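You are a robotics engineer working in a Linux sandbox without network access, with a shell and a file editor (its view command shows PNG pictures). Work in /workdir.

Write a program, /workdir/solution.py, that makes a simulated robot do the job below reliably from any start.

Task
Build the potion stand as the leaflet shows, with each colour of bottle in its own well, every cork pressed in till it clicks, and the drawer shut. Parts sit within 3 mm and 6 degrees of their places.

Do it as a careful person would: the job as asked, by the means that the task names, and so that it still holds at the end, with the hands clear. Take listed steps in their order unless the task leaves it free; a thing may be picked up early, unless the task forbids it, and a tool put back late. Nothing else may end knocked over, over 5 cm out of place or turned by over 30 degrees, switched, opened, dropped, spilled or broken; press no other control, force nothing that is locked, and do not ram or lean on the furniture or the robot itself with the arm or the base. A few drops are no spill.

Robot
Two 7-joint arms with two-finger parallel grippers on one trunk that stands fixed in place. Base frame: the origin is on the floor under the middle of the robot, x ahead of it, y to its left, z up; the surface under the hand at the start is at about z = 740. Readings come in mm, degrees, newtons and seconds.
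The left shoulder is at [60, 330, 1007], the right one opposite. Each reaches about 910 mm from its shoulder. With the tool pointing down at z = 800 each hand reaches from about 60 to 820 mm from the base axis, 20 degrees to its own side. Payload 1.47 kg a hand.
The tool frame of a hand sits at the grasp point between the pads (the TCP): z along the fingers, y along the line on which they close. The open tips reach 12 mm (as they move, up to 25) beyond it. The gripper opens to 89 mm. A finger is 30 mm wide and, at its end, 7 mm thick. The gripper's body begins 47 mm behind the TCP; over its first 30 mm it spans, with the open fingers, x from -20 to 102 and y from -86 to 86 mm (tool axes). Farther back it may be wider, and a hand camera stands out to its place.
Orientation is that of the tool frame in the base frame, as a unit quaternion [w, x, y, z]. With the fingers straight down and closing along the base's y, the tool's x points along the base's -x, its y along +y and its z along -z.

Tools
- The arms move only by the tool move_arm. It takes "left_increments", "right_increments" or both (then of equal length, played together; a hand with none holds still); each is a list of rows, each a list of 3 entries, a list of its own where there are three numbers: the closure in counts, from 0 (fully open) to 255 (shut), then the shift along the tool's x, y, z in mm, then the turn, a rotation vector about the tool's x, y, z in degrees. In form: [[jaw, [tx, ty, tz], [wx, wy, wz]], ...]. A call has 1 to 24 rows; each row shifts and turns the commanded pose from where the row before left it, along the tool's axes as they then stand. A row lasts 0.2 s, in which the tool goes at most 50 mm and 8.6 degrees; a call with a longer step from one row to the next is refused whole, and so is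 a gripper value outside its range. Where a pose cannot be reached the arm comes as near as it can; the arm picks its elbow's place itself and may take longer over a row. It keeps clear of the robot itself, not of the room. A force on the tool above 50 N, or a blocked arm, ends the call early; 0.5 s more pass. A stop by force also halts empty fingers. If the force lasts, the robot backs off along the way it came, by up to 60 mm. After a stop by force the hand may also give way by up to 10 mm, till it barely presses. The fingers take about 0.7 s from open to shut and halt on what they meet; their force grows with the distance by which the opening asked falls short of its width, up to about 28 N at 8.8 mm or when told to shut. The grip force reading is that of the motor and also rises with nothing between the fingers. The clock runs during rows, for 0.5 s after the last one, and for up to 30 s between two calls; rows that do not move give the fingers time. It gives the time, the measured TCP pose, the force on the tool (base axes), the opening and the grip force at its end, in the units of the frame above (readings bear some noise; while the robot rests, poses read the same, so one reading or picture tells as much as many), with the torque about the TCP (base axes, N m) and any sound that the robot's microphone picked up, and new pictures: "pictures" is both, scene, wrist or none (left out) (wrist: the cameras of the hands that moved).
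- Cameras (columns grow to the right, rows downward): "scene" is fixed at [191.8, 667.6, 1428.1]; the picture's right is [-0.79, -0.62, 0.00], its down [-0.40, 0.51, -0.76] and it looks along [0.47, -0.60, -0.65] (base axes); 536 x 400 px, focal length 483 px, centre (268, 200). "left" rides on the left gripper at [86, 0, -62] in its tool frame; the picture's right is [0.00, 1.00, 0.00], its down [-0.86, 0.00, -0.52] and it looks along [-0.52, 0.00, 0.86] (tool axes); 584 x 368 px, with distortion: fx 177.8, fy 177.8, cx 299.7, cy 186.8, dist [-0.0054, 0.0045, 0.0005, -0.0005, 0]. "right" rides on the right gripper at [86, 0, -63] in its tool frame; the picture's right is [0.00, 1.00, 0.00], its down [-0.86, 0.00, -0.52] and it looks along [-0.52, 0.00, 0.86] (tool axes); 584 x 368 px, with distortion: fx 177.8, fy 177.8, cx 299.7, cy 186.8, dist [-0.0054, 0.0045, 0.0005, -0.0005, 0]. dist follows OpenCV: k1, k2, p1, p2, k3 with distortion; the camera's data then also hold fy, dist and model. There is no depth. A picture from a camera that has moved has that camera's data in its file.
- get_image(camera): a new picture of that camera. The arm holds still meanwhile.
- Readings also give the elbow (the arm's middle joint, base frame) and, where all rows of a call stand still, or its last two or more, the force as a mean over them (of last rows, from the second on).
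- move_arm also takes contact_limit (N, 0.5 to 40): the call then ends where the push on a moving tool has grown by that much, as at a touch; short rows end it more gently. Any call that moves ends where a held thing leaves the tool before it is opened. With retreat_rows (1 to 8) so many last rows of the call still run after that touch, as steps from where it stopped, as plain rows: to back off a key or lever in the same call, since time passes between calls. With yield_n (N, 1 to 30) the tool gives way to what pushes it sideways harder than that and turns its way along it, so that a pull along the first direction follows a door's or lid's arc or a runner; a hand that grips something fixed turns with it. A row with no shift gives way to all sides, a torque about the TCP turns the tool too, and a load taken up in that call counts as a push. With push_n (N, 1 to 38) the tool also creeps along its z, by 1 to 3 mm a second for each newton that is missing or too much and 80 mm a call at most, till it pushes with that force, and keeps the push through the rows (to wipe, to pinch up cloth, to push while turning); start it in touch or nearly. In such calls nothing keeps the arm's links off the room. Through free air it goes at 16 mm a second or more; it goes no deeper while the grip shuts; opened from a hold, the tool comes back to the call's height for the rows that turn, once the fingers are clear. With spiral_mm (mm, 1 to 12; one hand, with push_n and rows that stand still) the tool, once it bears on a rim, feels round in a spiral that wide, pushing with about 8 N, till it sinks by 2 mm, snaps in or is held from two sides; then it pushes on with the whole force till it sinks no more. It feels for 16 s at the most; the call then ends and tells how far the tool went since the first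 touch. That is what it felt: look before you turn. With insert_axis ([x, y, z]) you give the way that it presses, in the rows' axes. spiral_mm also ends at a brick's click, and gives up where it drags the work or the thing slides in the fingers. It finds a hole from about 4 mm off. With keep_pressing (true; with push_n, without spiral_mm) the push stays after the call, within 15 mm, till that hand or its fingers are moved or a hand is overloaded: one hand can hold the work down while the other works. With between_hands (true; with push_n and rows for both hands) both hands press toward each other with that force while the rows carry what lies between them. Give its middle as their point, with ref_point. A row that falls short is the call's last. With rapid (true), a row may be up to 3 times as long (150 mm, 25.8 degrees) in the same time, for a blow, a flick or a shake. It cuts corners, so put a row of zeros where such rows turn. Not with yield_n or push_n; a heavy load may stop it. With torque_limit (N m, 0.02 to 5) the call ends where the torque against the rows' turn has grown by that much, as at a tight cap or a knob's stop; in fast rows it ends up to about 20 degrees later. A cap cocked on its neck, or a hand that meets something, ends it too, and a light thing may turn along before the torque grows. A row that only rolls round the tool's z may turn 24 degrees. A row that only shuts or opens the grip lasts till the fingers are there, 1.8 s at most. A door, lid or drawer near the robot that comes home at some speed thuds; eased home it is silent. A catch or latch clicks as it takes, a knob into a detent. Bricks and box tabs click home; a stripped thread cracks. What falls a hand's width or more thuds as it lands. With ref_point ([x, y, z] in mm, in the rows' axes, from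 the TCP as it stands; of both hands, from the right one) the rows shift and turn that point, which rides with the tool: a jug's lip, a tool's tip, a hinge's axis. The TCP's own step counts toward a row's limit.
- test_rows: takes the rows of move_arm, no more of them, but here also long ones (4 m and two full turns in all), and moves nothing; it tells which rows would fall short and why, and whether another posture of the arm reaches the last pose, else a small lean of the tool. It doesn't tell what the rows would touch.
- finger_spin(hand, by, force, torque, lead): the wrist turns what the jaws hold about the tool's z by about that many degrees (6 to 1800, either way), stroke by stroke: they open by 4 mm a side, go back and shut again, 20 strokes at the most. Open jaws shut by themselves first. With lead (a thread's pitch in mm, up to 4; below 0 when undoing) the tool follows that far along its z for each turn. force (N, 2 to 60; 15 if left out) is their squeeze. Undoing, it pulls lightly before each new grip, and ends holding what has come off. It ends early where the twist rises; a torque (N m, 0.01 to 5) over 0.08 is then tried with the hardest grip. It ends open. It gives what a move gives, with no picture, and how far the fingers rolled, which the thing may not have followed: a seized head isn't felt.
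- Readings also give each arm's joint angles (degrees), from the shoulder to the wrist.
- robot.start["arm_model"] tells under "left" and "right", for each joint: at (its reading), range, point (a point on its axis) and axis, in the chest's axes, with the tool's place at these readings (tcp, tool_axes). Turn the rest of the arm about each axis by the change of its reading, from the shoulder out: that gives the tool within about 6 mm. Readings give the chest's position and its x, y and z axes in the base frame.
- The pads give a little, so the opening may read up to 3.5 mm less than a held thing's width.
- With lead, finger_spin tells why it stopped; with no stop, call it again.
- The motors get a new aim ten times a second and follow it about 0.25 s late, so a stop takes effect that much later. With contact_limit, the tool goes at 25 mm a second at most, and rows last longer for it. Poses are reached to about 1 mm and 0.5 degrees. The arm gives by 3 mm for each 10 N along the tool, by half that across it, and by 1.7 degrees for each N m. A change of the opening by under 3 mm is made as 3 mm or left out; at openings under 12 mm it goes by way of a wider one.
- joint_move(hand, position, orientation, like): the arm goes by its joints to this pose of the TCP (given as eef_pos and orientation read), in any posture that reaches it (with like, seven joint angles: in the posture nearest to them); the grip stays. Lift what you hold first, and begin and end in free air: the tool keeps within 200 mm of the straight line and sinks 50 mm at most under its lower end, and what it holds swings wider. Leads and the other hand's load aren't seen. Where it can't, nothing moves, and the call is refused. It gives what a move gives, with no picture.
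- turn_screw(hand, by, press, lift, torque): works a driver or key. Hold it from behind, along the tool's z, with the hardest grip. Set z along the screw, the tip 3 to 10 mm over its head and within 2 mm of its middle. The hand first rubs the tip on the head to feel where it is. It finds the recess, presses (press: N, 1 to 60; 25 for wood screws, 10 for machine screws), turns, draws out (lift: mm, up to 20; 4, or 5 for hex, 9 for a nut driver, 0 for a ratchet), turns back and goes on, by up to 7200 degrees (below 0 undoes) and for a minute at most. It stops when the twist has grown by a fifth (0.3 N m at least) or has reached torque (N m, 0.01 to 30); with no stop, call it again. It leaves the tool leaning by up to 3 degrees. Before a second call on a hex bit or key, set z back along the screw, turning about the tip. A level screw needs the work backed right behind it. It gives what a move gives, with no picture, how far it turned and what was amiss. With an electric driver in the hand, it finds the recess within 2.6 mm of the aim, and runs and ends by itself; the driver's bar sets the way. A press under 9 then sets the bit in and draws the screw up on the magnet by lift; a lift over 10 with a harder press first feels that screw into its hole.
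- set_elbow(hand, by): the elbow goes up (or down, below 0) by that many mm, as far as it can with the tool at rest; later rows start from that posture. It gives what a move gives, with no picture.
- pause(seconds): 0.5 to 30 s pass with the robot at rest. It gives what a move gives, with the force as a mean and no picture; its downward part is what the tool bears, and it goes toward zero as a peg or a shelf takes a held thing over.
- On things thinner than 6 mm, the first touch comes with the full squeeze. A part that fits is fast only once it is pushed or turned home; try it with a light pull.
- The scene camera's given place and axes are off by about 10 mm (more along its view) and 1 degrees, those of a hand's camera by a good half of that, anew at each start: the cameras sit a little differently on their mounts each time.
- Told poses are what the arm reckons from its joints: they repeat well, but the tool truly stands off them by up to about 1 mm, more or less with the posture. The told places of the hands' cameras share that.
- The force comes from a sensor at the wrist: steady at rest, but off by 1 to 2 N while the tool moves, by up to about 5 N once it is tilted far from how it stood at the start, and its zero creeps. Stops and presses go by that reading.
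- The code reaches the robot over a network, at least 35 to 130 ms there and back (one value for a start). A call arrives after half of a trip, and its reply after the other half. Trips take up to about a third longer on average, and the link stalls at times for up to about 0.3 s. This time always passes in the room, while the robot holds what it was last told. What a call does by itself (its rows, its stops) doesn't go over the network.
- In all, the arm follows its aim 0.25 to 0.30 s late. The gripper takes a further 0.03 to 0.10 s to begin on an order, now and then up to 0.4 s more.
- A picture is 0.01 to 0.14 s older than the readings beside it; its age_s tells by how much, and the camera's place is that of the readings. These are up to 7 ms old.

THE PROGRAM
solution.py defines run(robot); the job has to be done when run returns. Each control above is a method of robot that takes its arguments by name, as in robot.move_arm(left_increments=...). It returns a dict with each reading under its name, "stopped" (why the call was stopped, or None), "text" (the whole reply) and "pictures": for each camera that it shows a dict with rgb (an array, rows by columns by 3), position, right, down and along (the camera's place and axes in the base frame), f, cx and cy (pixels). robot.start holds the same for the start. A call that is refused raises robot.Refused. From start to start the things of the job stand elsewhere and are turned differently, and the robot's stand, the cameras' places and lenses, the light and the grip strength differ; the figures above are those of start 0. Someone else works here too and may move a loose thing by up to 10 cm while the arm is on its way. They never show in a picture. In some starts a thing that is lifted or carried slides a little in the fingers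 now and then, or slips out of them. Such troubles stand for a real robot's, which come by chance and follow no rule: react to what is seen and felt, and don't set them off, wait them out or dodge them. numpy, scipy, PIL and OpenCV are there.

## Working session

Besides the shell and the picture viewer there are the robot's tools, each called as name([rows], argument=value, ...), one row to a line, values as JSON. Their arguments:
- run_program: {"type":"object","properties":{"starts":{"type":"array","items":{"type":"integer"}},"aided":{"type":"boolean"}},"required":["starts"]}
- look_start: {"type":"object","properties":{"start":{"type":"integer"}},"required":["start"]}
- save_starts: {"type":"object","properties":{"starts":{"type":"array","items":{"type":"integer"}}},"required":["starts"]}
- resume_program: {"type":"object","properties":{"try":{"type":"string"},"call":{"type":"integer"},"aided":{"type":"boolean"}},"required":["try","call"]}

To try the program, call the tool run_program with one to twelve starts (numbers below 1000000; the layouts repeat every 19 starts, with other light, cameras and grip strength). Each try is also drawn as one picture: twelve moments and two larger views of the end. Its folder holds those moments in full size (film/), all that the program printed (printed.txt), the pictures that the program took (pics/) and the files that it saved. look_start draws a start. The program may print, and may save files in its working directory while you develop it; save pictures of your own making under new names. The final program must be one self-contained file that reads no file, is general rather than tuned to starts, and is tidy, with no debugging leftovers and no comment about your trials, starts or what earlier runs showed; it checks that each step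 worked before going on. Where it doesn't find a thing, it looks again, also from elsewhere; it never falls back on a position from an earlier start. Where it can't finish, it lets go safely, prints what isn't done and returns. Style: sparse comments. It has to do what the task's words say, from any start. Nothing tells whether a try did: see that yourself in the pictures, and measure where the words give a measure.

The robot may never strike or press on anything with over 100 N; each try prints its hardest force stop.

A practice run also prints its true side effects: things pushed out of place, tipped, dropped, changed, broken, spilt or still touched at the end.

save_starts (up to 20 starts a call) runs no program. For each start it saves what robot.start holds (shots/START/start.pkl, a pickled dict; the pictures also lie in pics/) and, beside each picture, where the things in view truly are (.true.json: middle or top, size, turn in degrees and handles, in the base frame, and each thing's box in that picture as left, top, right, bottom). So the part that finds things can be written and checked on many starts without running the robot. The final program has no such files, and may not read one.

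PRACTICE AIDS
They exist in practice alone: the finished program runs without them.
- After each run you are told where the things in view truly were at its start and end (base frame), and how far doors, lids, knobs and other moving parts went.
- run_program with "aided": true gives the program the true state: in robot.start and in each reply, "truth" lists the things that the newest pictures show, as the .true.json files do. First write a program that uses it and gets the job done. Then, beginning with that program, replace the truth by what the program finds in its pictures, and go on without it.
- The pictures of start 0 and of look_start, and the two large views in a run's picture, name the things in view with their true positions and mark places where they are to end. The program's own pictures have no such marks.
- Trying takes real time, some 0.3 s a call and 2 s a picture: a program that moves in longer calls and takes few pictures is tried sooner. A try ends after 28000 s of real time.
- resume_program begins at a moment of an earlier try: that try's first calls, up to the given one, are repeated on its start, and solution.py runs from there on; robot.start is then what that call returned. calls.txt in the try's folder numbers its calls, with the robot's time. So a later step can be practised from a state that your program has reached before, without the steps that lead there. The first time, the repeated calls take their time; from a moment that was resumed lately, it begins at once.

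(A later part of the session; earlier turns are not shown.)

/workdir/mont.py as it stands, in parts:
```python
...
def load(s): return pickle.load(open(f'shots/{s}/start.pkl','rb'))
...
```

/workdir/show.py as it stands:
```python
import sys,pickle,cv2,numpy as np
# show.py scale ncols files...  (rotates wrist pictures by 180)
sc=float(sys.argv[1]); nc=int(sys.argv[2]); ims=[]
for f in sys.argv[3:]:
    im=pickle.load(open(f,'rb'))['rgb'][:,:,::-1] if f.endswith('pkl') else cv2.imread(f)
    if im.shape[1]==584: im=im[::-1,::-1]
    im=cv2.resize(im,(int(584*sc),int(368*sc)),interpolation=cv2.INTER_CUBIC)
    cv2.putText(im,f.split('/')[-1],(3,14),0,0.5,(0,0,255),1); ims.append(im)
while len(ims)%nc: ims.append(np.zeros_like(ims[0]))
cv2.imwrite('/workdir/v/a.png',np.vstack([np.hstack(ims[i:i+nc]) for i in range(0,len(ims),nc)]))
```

run_program(starts=[8])

```text
start 8: the program ran to its end; ended at 166 s after 162 calls; force stops 0; side effects: shelf kit board is still touched; picture: runs/004_start8/film.png
truly, at the start (base frame, mm): potion stand base middle [440.0, -63.0, 757.0], turned -89.0 degrees; stepped side middle [468.0, 72.0, 830.0], turned 1.0 degrees; stepped side middle [472.0, -198.0, 830.0], turned 1.0 degrees; three-well shelf middle [299.0, -325.0, 760.0], turned -89.0 degrees; two-well shelf middle [374.0, -324.0, 760.0], turned -89.0 degrees; potions sign middle [524.0, -317.0, 766.0], turned -89.0 degrees; herb drawer middle [308.0, -152.0, 762.0], turned 84.0 degrees; potion bottle middle [291.0, 129.0, 769.0], turned 177.0 degrees; potion bottle middle [477.0, 197.0, 769.0], turned 114.0 degrees; potion bottle middle [254.0, 324.0, 751.0], turned -180.0 degrees; potion bottle middle [242.0, 137.0, 769.0], turned 68.0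 degrees; potion bottle middle [354.0, 312.0, 763.0], turned 180.0 degrees; cork middle [372.0, 48.0, 753.0], turned -95.0 degrees; cork middle [406.0, 226.0, 753.0], turned 163.0 degrees; cork middle [528.0, 260.0, 753.0], turned -41.0 degrees; cork middle [485.0, 274.0, 753.0], turned -89.0 degrees
truly, at the end (base frame, mm): potion stand base middle [351.0, 35.0, 757.0], turned -93.0 degrees; stepped side middle [389.0, 169.0, 830.0], turned -3.0 degrees; stepped side middle [374.0, -100.0, 830.0], turned -3.0 degrees; three-well shelf middle [194.0, -218.0, 760.0], turned -93.0 degrees; two-well shelf middle [268.0, -222.0, 760.0], turned -93.0 degrees; potions sign middle [415.0, -224.0, 766.0], turned -93.0 degrees; herb drawer middle [213.0, -44.0, 762.0], turned 80.0 degrees; potion bottle middle [216.0, 238.0, 769.0], turned 172.0 degrees; potion bottle middle [407.0, 293.0, 769.0], turned 109.0 degrees; potion bottle middle [236.0, 427.0, 751.0], turned 164.0 degrees; potion bottle middle [168.0, 249.0, 769.0], turned 63.0 degrees; potion bottle middle [341.0, 409.0, 763.0], turned 62.0 degrees; cork middle [288.0, 152.0, 754.0], turned 169.0 degrees; cork middle [336.0, 320.0, 754.0], turned -111.0 degrees; cork middle [460.0, 350.0, 754.0], turned -135.0 degrees; cork middle [413.0, 370.0, 754.0], turned 175.0 degrees
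 [ 275.7 -150.  1005.8] err [-0.1 -0.1 -0.7] 0.38 t 105.3
right go [ 514.2 -113.  1001.5] err [ 1.  -1.4 -0. ] 0.18 t 107.5
right go [ 514.2 -187.  1001.5] err [-0.6  0.4  0.4] 0.61 t 109.8
right go [ 350 -330  990] err [ 1.5  0.4 -0.2] 0.26 t 112.3
right go [ 351.5 -329.6 1029.8] err [-0.9 -1.  -0.7] 0.11 t 114.0
right go [ 358.6 -325.   845. ] err [-0.7  0.3  0.4] 0.32 t 115.8
right go [ 358.6 -325.   805. ] err [ 0.6 -0.1 -0.6] 0.42 t 116.6
right go [ 359.2 -325.1  844.4] err [-0.2  0.8  1. ] 0.26 t 117.5
right go [ 433.6 -324.   845. ] err [-0.7 -1.4  0.2] 0.41 t 119.3
right go [ 433.6 -324.   805. ] err [ 0.   0.2 -0.3] 0.53 t 120.1
right go [ 433.6 -323.8  844.7] err [-0.5  0.2  0.9] 0.26 t 121.2
right go [ 390.6 -324.   880.6] err [ 0.5 -0.5 -0.5] 0.04 t 122.9
right go [ 390.6 -324.   840.6] err [-0.4  0.6 -0.3] 0.12 t 123.7
right go [ 390.2 -323.4  880.3] err [ 1.   0.1 -0.6] 0.0 t 125.4
right go [ 350.6 -294.9  882.6] err [ 8.9 -4.6  0.4] 16.0 t 127.6
right go [ 350.6 -294.9  842.6] err [ 8.2 -3.7 39.2] 15.56 t 128.4
right go [ 358.8 -298.6  921.8] err [ 0.5 -0.5  0.5] 0.19 t 129.3
right go [ 533.9 -317.   882.8] err [-0.2 -0.5 -0.3] 0.54 t 131.5
right go [ 533.9 -317.   842.8] err [0.5 0.9 0. ] 0.38 t 132.3
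right go [ 534.4 -316.1  882.8] err [-0.8 -1.   0.2] 0.14 t 133.2
right go [ 571.  -317.   867.5] err [ 0.4 -0.2 -0.9] 0.2 t 134.6
right go [ 571.  -317.   827.5] err [0.  0.5 0.8] 0.28 t 135.4
right go [ 571.  -316.5  868.3] err [-0.4  0.  -0.7] 0.16 t 136.3
right go [ 365.6 -152.   857.5] err [0.1 0.3 0.6] 0.67 t 138.1
right go [ 365.6 -152.   817.5] err [ 0.1  6.6 17.7] 3.1 t 138.9
right go [ 365.7 -145.4  875.2] err [  0.4  -5.2 -17.7] 3.36 t 139.8
right go [ 316.2 -105.7  871.5] err [1.1 0.3 0.4] 0.32 t 142.7
right go [ 316.2 -105.7  831.5] err [ 3.  -0.1  5. ] 1.1 t 143.5
right go [ 319.2 -105.8  876.5] err [-3.2  0.  -6. ] 1.04 t 144.4
right go [ 305.  -135.2  891.8] err [ 5.  14.3 -9.8] 13.55 t 145.6
right go [ 305.  -135.2  851.8] err [ 4.2 14.9 30.3] 13.61 t 146.4
right go [ 330 -200 1000] err [-0.1 -0.3  0.1] 0.24 t 147.9
right go [ 380 -100 1000] err [ 0.3 -0.2 -1. ] 0.4 t 149.1
left go [ 380  150 1000] err [ 4.5 66.  14.8] 27.35 t 151.7
left go [ 380  150 1100] err [  3.8  58.8 -77.2] 25.64 t 152.6
right go [ 380 -100 1000] err [ 0.5 -0.3  0.2] 0.34 t 155.6
left go [ 380  100 1020] err [0.2 0.2 0.5] 0.19 t 158.4
right go [ 380  -60 1000] err [ 0.  -0.5  0.5] 0.18 t 161.4
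right go [ 380  -60 1000] err [-0.4 -0.5  0.3] 0.43 t 166.0
```

```bash
cd /workdir; awk '{print}' runs/004_start8/printed.txt | head -75 | cut -c1-110
```

```text
right go [ 400 -420 1100] err [-0.5  1.  -0.5] 0.16 t 2.7
left go [ 450  520 1000] err [-0.5  0.9 -0.3] 0.26 t 5.1
left go [450 520 880] err [ 0.4 -0.6 -0.3] 0.11 t 6.3
0 88.8 0.1 7.1
60 67.9 0.2 8.2
120 46.8 0.0 9.2
180 25.9 0.0 10.3
230 7.9 0.1 11.4
255 0.0 22.4 12.4
0 88.8 0.0 13.9
left go [ 450  520 1000] err [0.3 0.1 0.1] 0.26 t 15.2
left go [ 467.   -20.  1012.3] err [0.9 0.3 0.5] 0.36 t 18.5
left go [ 471.6  -10.  1012.3] err [-0.2 -0.1  0.6] 0.37 t 20.6
left go [ 480.    -7.  1012.3] err [-1.   0.8 -2.4] 12.51 t 22.1
left go [ 470.   -28.4 1012.3] err [-1.2 -0.3 -0.1] 0.29 t 25.8
left go [ 305.7  -20.  1005.8] err [0.1 1.4 0.7] 0.26 t 27.8
left go [ 544.2  -57.  1001.5] err [-19.7   3.1   0.5] 4.86 t 32.3
left go [ 544.2   17.  1001.5] err [-0.5 -0.   0.3] 0.22 t 34.5
left go [400 -63 990] err [ 0.3 -0.1 -0.3] 0.26 t 36.2
left go [481.  -63.  838.6] err [-0.2 -0.8  0.4] 0.49 t 37.6
left go [500.9 -63.  815.3] err [ 0.1  0.2 -0.4] 0.26 t 38.7
left go [429.6 -63.  875.1] err [-0.4  0.9 -0.3] 0.44 t 40.5
left go [464.4 -71.9 886.3] err [ 0.2 -0.8  0.1] 0.23 t 42.2
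left go [ 400  -63 1000] err [ 0.1 -0.2 -0.1] 0.34 t 43.6
left go [ 450  200 1000] err [ -5.5 -30.5   1.2] 10.55 t 48.2
left go [468.   73.2 935.6] err [-22.7  93.5  63.9] 22.52 t 49.0
left go [468.  117.7 925.2] err [-22.6  49.1  74.5] 46.08 t 49.8
left go [458.2  88.9 933.8] err [-0.   0.6 -0.3] 0.42 t 51.5
left go [ 400  200 1000] err [-0.8 -0.6  0.4] 0.43 t 54.0
left go [ 399.2  199.4 1040.4] err [ 0.4  0.2 -0.7] 0.11 t 54.8
left go [521.  197.  880.1] err [ 0.   0.5 -0.4] 0.43 t 56.4
left go [521.  197.  840.1] err [-0.2 -0.1  0.9] 0.38 t 57.2
left go [520.8 196.9 881. ] err [-0.3  0.  -0.9] 0.11 t 58.1
left go [480.2 197.  886.4] err [-0.1  0.5 -0.7] 0.12 t 59.7
left go [480.2 197.  846.4] err [ 0.4 -0.5  0.4] 0.37 t 60.5
left go [480.6 196.5 886.8] err [-0.4 -0.3  0.1] 0.11 t 61.3
left go [459. 226. 855.] err [ 0.5 -0.2  0.3] 0.16 t 63.0
left go [459. 226. 815.] err [-0.6  0.9 -0.4] 0.16 t 63.8
left go [458.4 226.9 854.6] err [ 0.  -0.2 -0.2] 0.16 t 64.6
left go [432.5 180.1 855. ] err [0.6 0.1 0.7] 0.11 t 66.9
left go [432.5 180.1 815. ] err [-0.3  0.2 -0.1] 0.28 t 67.7
left go [432.2 180.3 854.9] err [-0.1 -0.3  0.3] 0.16 t 68.5
left go [279.  280.7 855. ] err [0.5 0.1 0.4] 0.1 t 70.2
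left go [279.  280.7 815. ] err [-0.3  0.3  0.1] 0.25 t 71.3
left go [278.7 281.  855.1] err [-0.2  0.  -0.1] 0.27 t 72.2
left go [254.  264.4 855. ] err [-0.1 -1.9  1.3] 0.52 t 73.8
left go [254.  264.4 815. ] err [-0.1 -1.8 41.2] 0.5 t 74.6
left go [ 253.9  262.6 1006.2] err [ -0.6   0.  -93.5] 0.26 t 75.7
left go [ 400  400 1050] err [-0.1  0.5 -0.1] 0.4 t 78.9
right go [ 400 -560 1000] err [-0.5 -0.8  0.1] 0.16 t 81.1
right go [ 400 -560  880] err [-0.6 -0.6  0.3] 0.16 t 82.3
right go [ 400 -520 1000] err [-0.2 -0.1  0.3] 0.16 t 91.6
right go [ 437.  -150.  1012.3] err [-0.9 -1.3 -1.2] 0.16 t 94.8
right go [ 441.6 -160.  1012.3] err [-0.   1.2  0.7] 0.2 t 97.7
right go [ 450.  -163.  1012.3] err [-2.6  0.3 -1. ] 10.14 t 99.5
right go [ 440.  -141.6 1012.3] err [-0.4  0.2  0.8] 0.53 t 103.2
right go [ 275.7 -150.  1005.8] err [-0.1 -0.1 -0.7] 0.38 t 105.3
right go [ 514.2 -113.  1001.5] err [ 1.  -1.4 -0. ] 0.18 t 107.5
right go [ 514.2 -187.  1001.5] err [-0.6  0.4  0.4] 0.61 t 109.8
right go [ 350 -330  990] err [ 1.5  0.4 -0.2] 0.26 t 112.3
right go [ 351.5 -329.6 1029.8] err [-0.9 -1.  -0.7] 0.11 t 114.0
right go [ 358.6 -325.   845. ] err [-0.7  0.3  0.4] 0.32 t 115.8
right go [ 358.6 -325.   805. ] err [ 0.6 -0.1 -0.6] 0.42 t 116.6
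right go [ 359.2 -325.1  844.4] err [-0.2  0.8  1. ] 0.26 t 117.5
right go [ 433.6 -324.   845. ] err [-0.7 -1.4  0.2] 0.41 t 119.3
right go [ 433.6 -324.   805. ] err [ 0.   0.2 -0.3] 0.53 t 120.1
right go [ 433.6 -323.8  844.7] err [-0.5  0.2  0.9] 0.26 t 121.2
right go [ 390.6 -324.   880.6] err [ 0.5 -0.5 -0.5] 0.04 t 122.9
right go [ 390.6 -324.   840.6] err [-0.4  0.6 -0.3] 0.12 t 123.7
right go [ 390.2 -323.4  880.3] err [ 1.   0.1 -0.6] 0.0 t 125.4
right go [ 350.6 -294.9  882.6] err [ 8.9 -4.6  0.4] 16.0 t 127.6
right go [ 350.6 -294.9  842.6] err [ 8.2 -3.7 39.2] 15.56 t 128.4
right go [ 358.8 -298.6  921.8] err [ 0.5 -0.5  0.5] 0.19 t 129.3
right go [ 533.9 -317.   882.8] err [-0.2 -0.5 -0.3] 0.54 t 131.5
right go [ 533.9 -317.   842.8] err [0.5 0.9 0. ] 0.38 t 132.3
```

View /workdir/runs/004_start8/film.png

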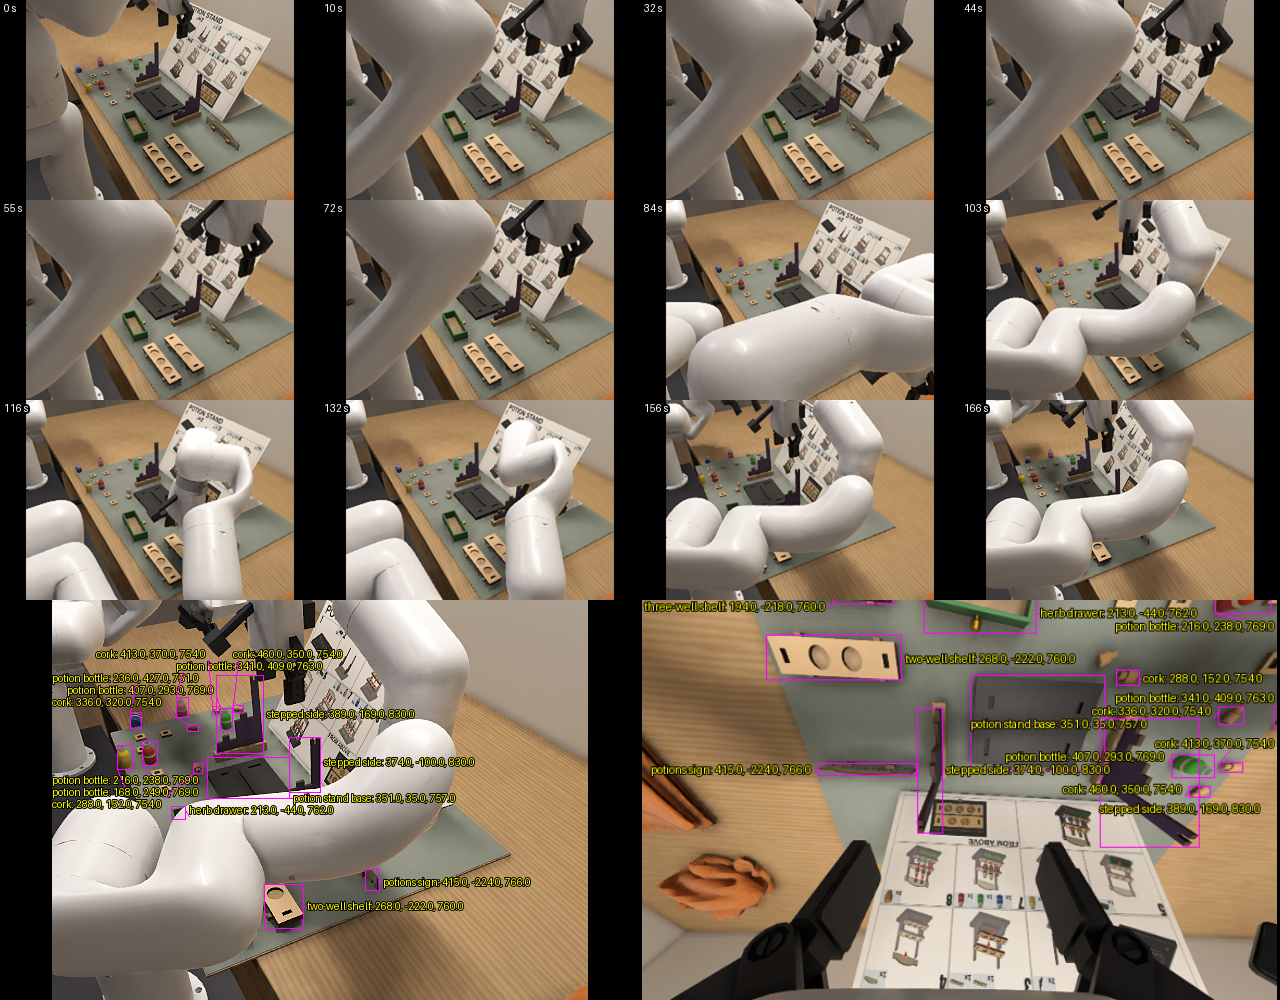

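```bash
cd /workdir
python - <<'E'
import pickle,glob,numpy as np
for n in ['Lf0']+[f'Lb{k}' for k in range(7)]+['Lbase0','Lbase2','Lside2','Lsm0','Lsm1','Lsm3','Lsm4','Lsm5','Rf0']+[f'Rb{k}' for k in range(7)]+[f'Rsm{k}' for k in range(9)]:
    d=pickle.load(open(f'runs/004_start8/{n}.pkl','rb')); s='left' if n[0]=='L' else 'right'
    print(n,d['p'],d['q'],d['o'][s+'_elbow'],d['o'].get(s+' joints allow a turn about the tool\'s z of'))
E
python show.py 1.15 3 runs/004_start8/{Lbase0,Lbase1,Lbase2,Lside2,Lsm0,Lsm1,Lsm2,Lsm3,Lsm4,Rsm0,Rsm1,Rsm2,Rsm4,Rsm6,Rsm7}.pkl
```

```text
Lf0 [450.4 519.4 880.1] [70.3, -51.9, -83.9, 127.8, -55.4, 71.8, -165.5] [31.9, 560.9, 1192.1] [10.0, -360.0]
Lb0 [ 467.9  -19.7 1012.8] [165.0, -25.2, -111.6, 93.7, -23.7, 77.8, -123.1] [210.2, 320.0, 1264.0] [70.0, -300.0]
Lb1 [ 471.4  -10.1 1012.9] [157.2, -37.4, -95.7, 93.7, -37.8, 83.7, -165.0] [248.2, 353.0, 1237.0] [20.0, -350.0]
Lb2 [ 479.    -6.2 1009.9] [170.8, -86.6, -54.7, 88.8, -86.2, 124.9, -175.4] [353.8, 334.0, 1054.9] [0.0, -350.0]
Lb3 [ 468.8  -28.7 1012.2] [173.0, -83.2, -57.9, 86.9, -84.1, 122.4, -56.4] [350.9, 321.0, 1068.9] [110.0, -230.0]
Lb4 [ 305.8  -18.6 1006.5] [163.4, -70.9, -57.8, 129.6, -82.1, 114.3, -66.8] [329.2, 364.0, 1129.0] [100.0, -250.0]
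Lb5 [ 524.5  -53.9 1002. ] [39.9, 54.1, -4.5, 28.1, 5.6, 113.7, -169.2] [268.1, 161.0, 1136.9] [10.0, -350.0]
Lb6 [ 543.7   17.  1001.8] [34.3, 31.1, -12.8, 69.2, 22.6, 92.9, -128.8] [228.0, 229.7, 1231.0] [50.0, -320.0]
Lbase0 [480.8 -63.8 839. ] [49.2, 28.5, -7.1, 100.4, 4.3, 51.5, -139.3] [185.9, 194.0, 1240.1] [40.0, -350.0]
Lbase2 [429.2 -62.1 874.8] [67.4, 11.9, -16.6, 124.6, -32.1, 31.7, -102.7] [116.0, 233.9, 1283.0] [70.0, -340.0]
Lside2 [458.2  89.5 933.5] [-50.6, 117.6, 119.1, 138.7, -99.1, 101.0, -163.2] [268.0, 511.1, 894.0] [10.0, -330.0]
Lsm0 [520.8 196.9 841. ] [-53.0, 92.9, 103.4, 117.6, -86.1, 103.2, -114.9] [277.1, 533.9, 1004.9] [60.0, -290.0]
Lsm1 [480.6 196.5 846.8] [-72.9, 93.6, 97.2, 153.6, -119.7, 89.7, -101.6] [196.1, 594.9, 994.8] [80.0, -280.0]
Lsm3 [432.2 180.3 814.9] [-59.3, 98.1, 101.6, 135.0, -87.6, 103.9, -164.6] [252.9, 554.0, 976.0] [10.0, -340.0]
Lsm4 [278.7 281.  815.1] [-98.2, 111.5, 104.2, 168.0, -80.6, 114.1, -170.9] [70.9, 611.9, 912.0] [0.0, -10.0]
Lsm5 [253.9 262.6 856.2] [-67.6, 117.6, 119.6, 162.3, -68.7, 135.0, -175.5] [205.8, 564.0, 894.0] [0.0, -20.0]
Rf0 [ 399.5 -559.8  880.2] [59.2, -61.2, -78.9, 131.7, -61.2, 78.9, -169.0] [-24.7, -573.2, 1157.1] [360.0, -10.0]
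Rb0 [ 436.1 -151.3 1011.1] [92.6, -24.6, -57.8, 121.2, -21.6, 73.6, -136.4] [109.1, -424.0, 1285.1] [330.0, -70.0]
Rb1 [ 441.6 -158.8 1013. ] [108.7, -40.6, -65.7, 118.9, -36.6, 82.4, -175.1] [161.1, -479.8, 1243.9] [360.0, -20.0]
Rb2 [ 447.4 -162.7 1011.3] [166.0, -110.3, -27.0, 111.6, -91.4, 154.8, -175.4] [348.0, -376.8, 949.1] [240.0, 0.0]
Rb3 [ 439.6 -141.4 1013.1] [142.9, -87.9, -52.2, 112.2, -70.9, 123.9, -58.2] [317.0, -473.0, 1050.0] [270.0, -120.0]
Rb4 [ 275.6 -150.1 1005.1] [140.9, -90.4, -34.7, 153.8, -68.3, 125.7, -70.0] [306.1, -491.9, 1048.1] [360.0, -110.0]
Rb5 [ 515.2 -114.4 1001.5] [166.6, -82.1, -58.7, 71.1, -77.5, 138.8, -141.0] [349.2, -353.1, 1074.0] [340.0, -30.0]
Rb6 [ 513.6 -186.6 1001.9] [144.7, -92.2, -52.6, 89.0, -68.7, 127.6, -82.5] [324.1, -466.0, 1027.0] [300.0, -90.0]
Rsm0 [ 359.2 -325.1  804.4] [89.8, -95.9, -80.0, 146.1, -76.3, 106.4, -122.3] [111.0, -623.1, 986.0] [340.0, -50.0]
Rsm1 [ 433.6 -323.8  804.7] [101.3, -93.3, -81.1, 131.5, -78.2, 105.1, -125.2] [168.0, -607.1, 998.1] [340.0, -50.0]
Rsm2 [ 390.2 -323.4  840.3] [66.6, -96.4, -79.5, 168.5, -101.3, 83.9, -125.3] [-9.1, -619.0, 984.0] [300.0, -50.0]
Rsm3 [ 358.8 -298.6  881.8] [85.3, -115.2, -63.8, 157.3, -79.0, 110.8, -175.5] [85.1, -608.0, 903.0] [360.0, 0.0]
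Rsm4 [ 534.4 -316.1  842.8] [92.2, -94.0, -84.0, 144.5, -112.8, 80.3, -122.5] [122.9, -619.9, 992.2] [300.0, -60.0]
Rsm5 [ 571.  -316.5  828.3] [115.7, -88.0, -81.4, 111.4, -84.9, 97.1, -132.6] [233.9, -571.1, 1025.0] [310.0, -40.0]
Rsm6 [ 365.7 -145.4  835.2] [121.7, -88.1, -78.6, 137.6, -71.1, 95.2, -100.2] [257.1, -552.1, 1027.0] [360.0, -80.0]
Rsm7 [ 319.2 -105.8  836.5] [130.3, -93.9, -74.9, 146.1, -80.6, 101.7, -162.9] [287.8, -521.0, 1001.0] [360.0, -10.0]
Rsm8 [ 309.2 -120.3  882.1] [128.4, -115.6, -62.9, 149.8, -80.3, 115.1, -175.2] [266.9, -516.1, 901.9] [360.0, 0.0]
```

View /workdir/v/a.png

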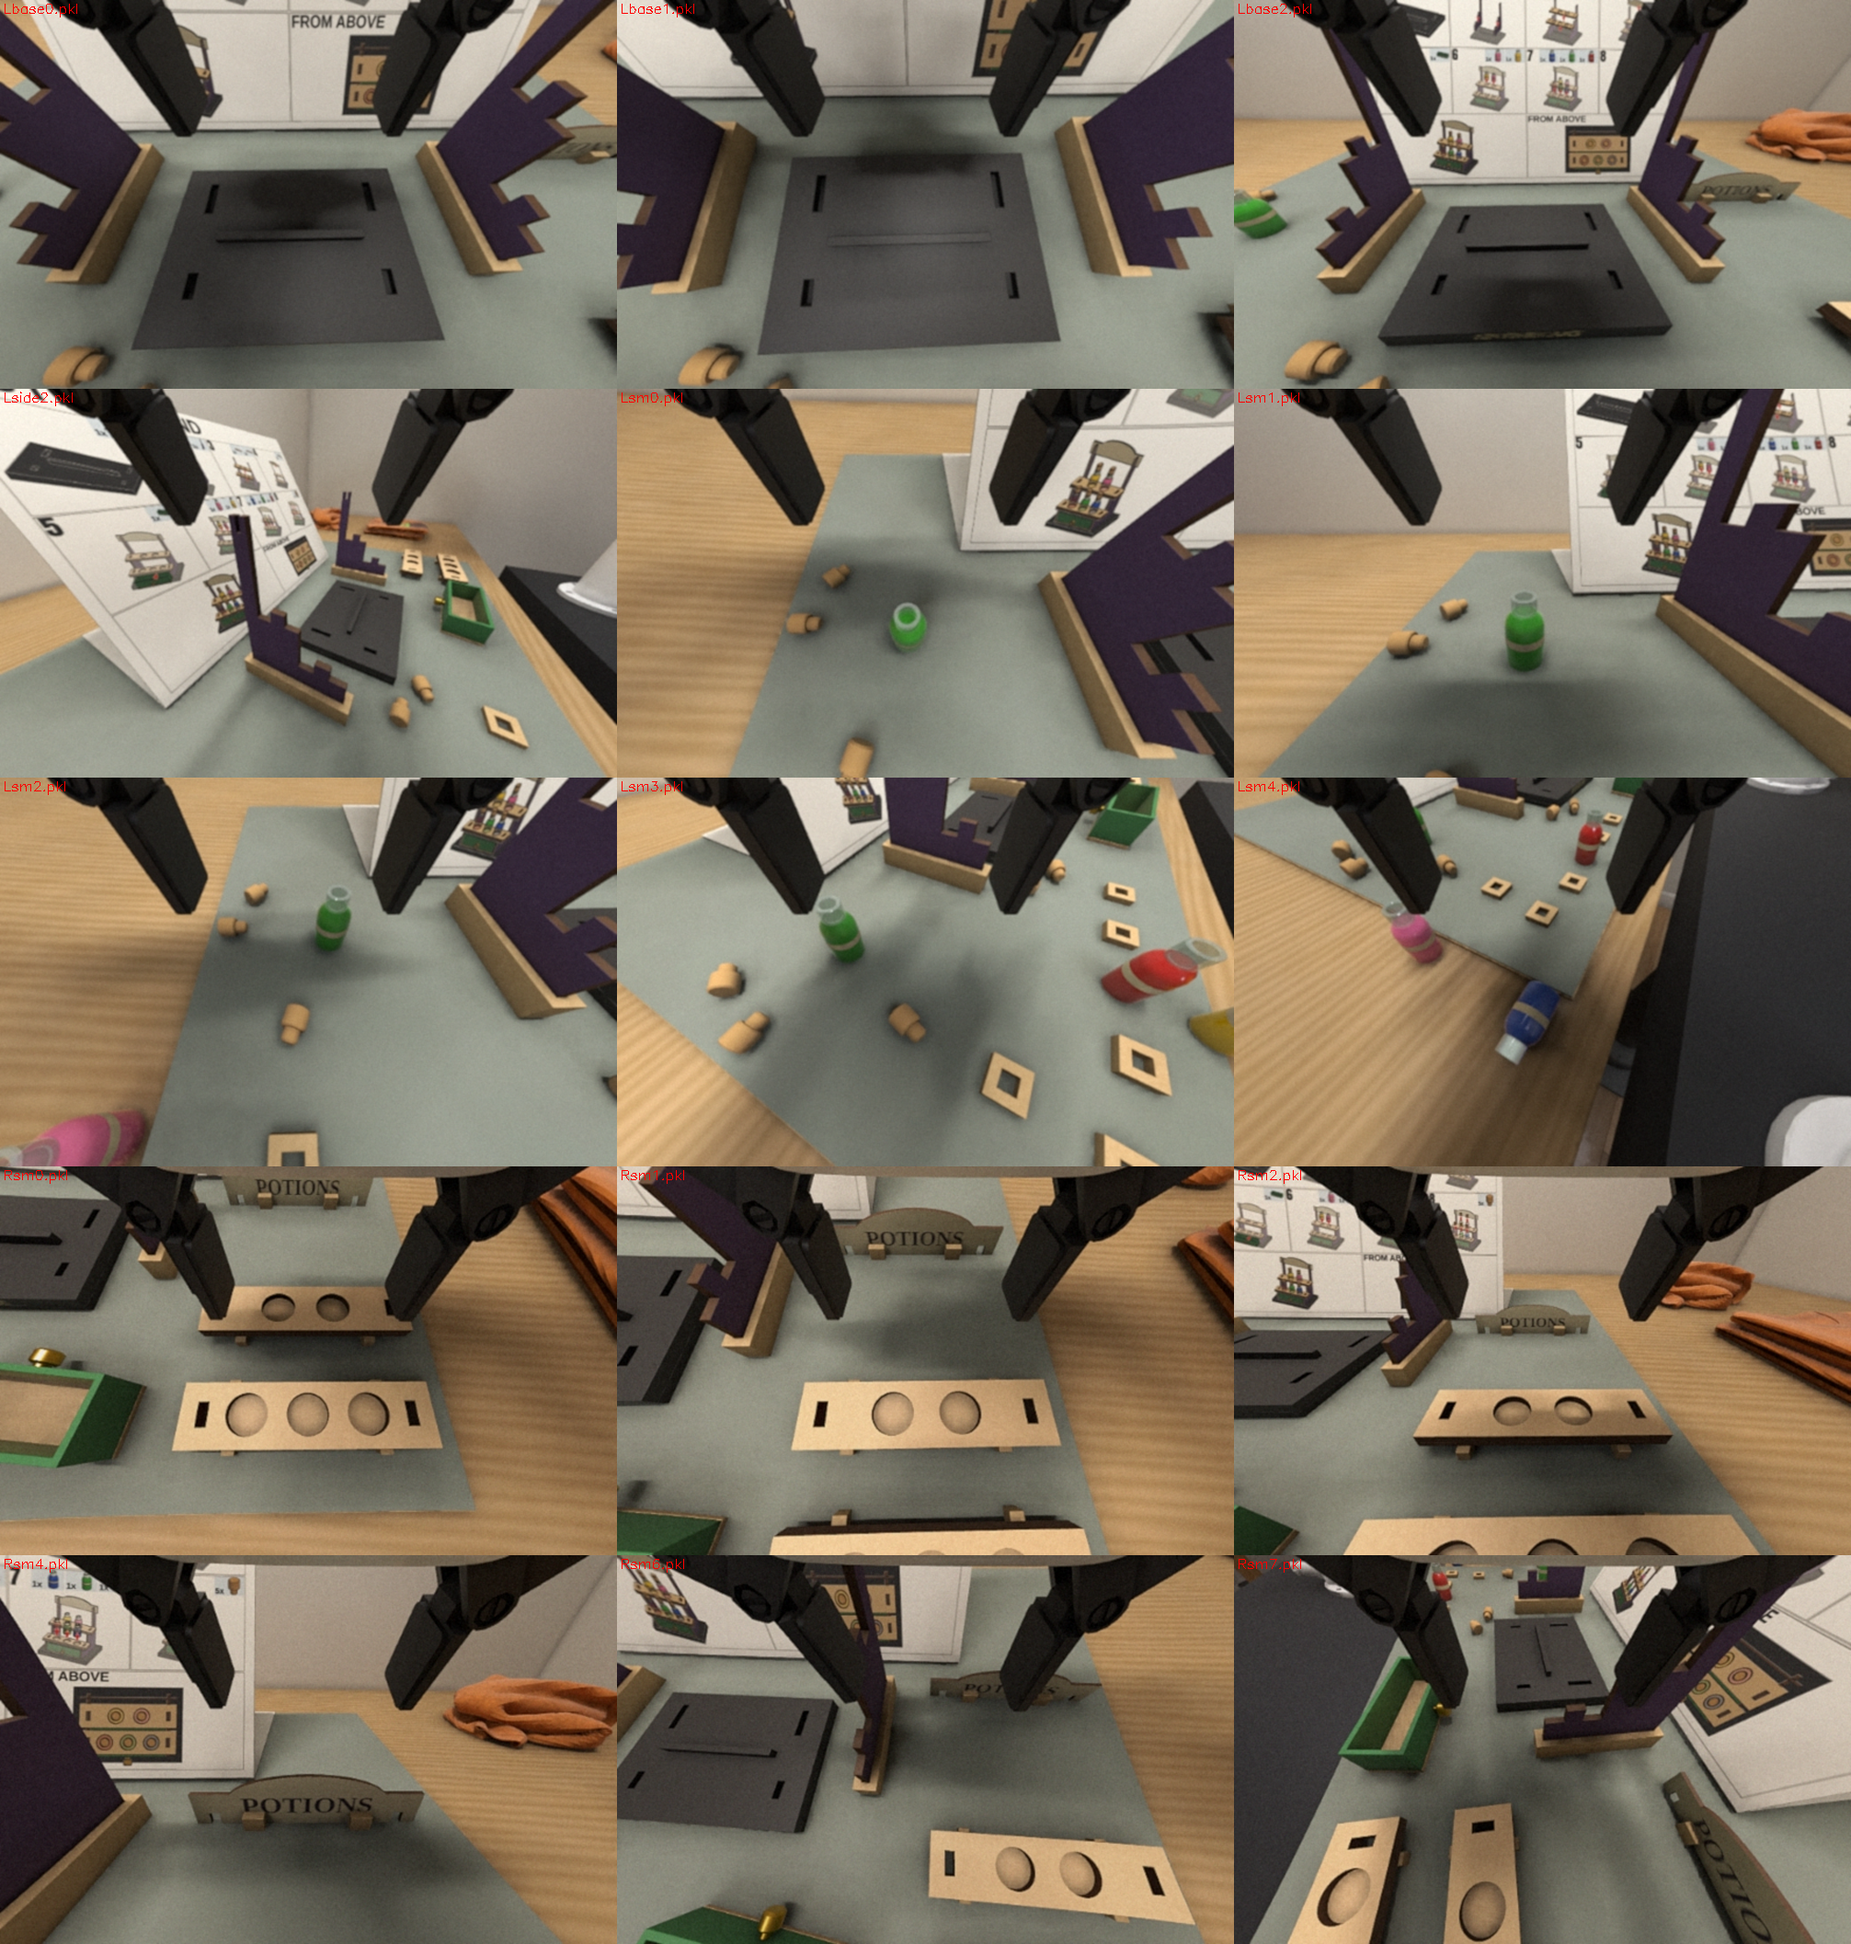

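```bash
cd /workdir; python show.py 1.1 3 runs/004_start8/{Lg2,Lg3,Lg4,Lg5,Lg6,Lg7,Lf0,Lf120,Lf255,Rf0,Rf120,Rf255}.pkl
```

```text
(no output)
```

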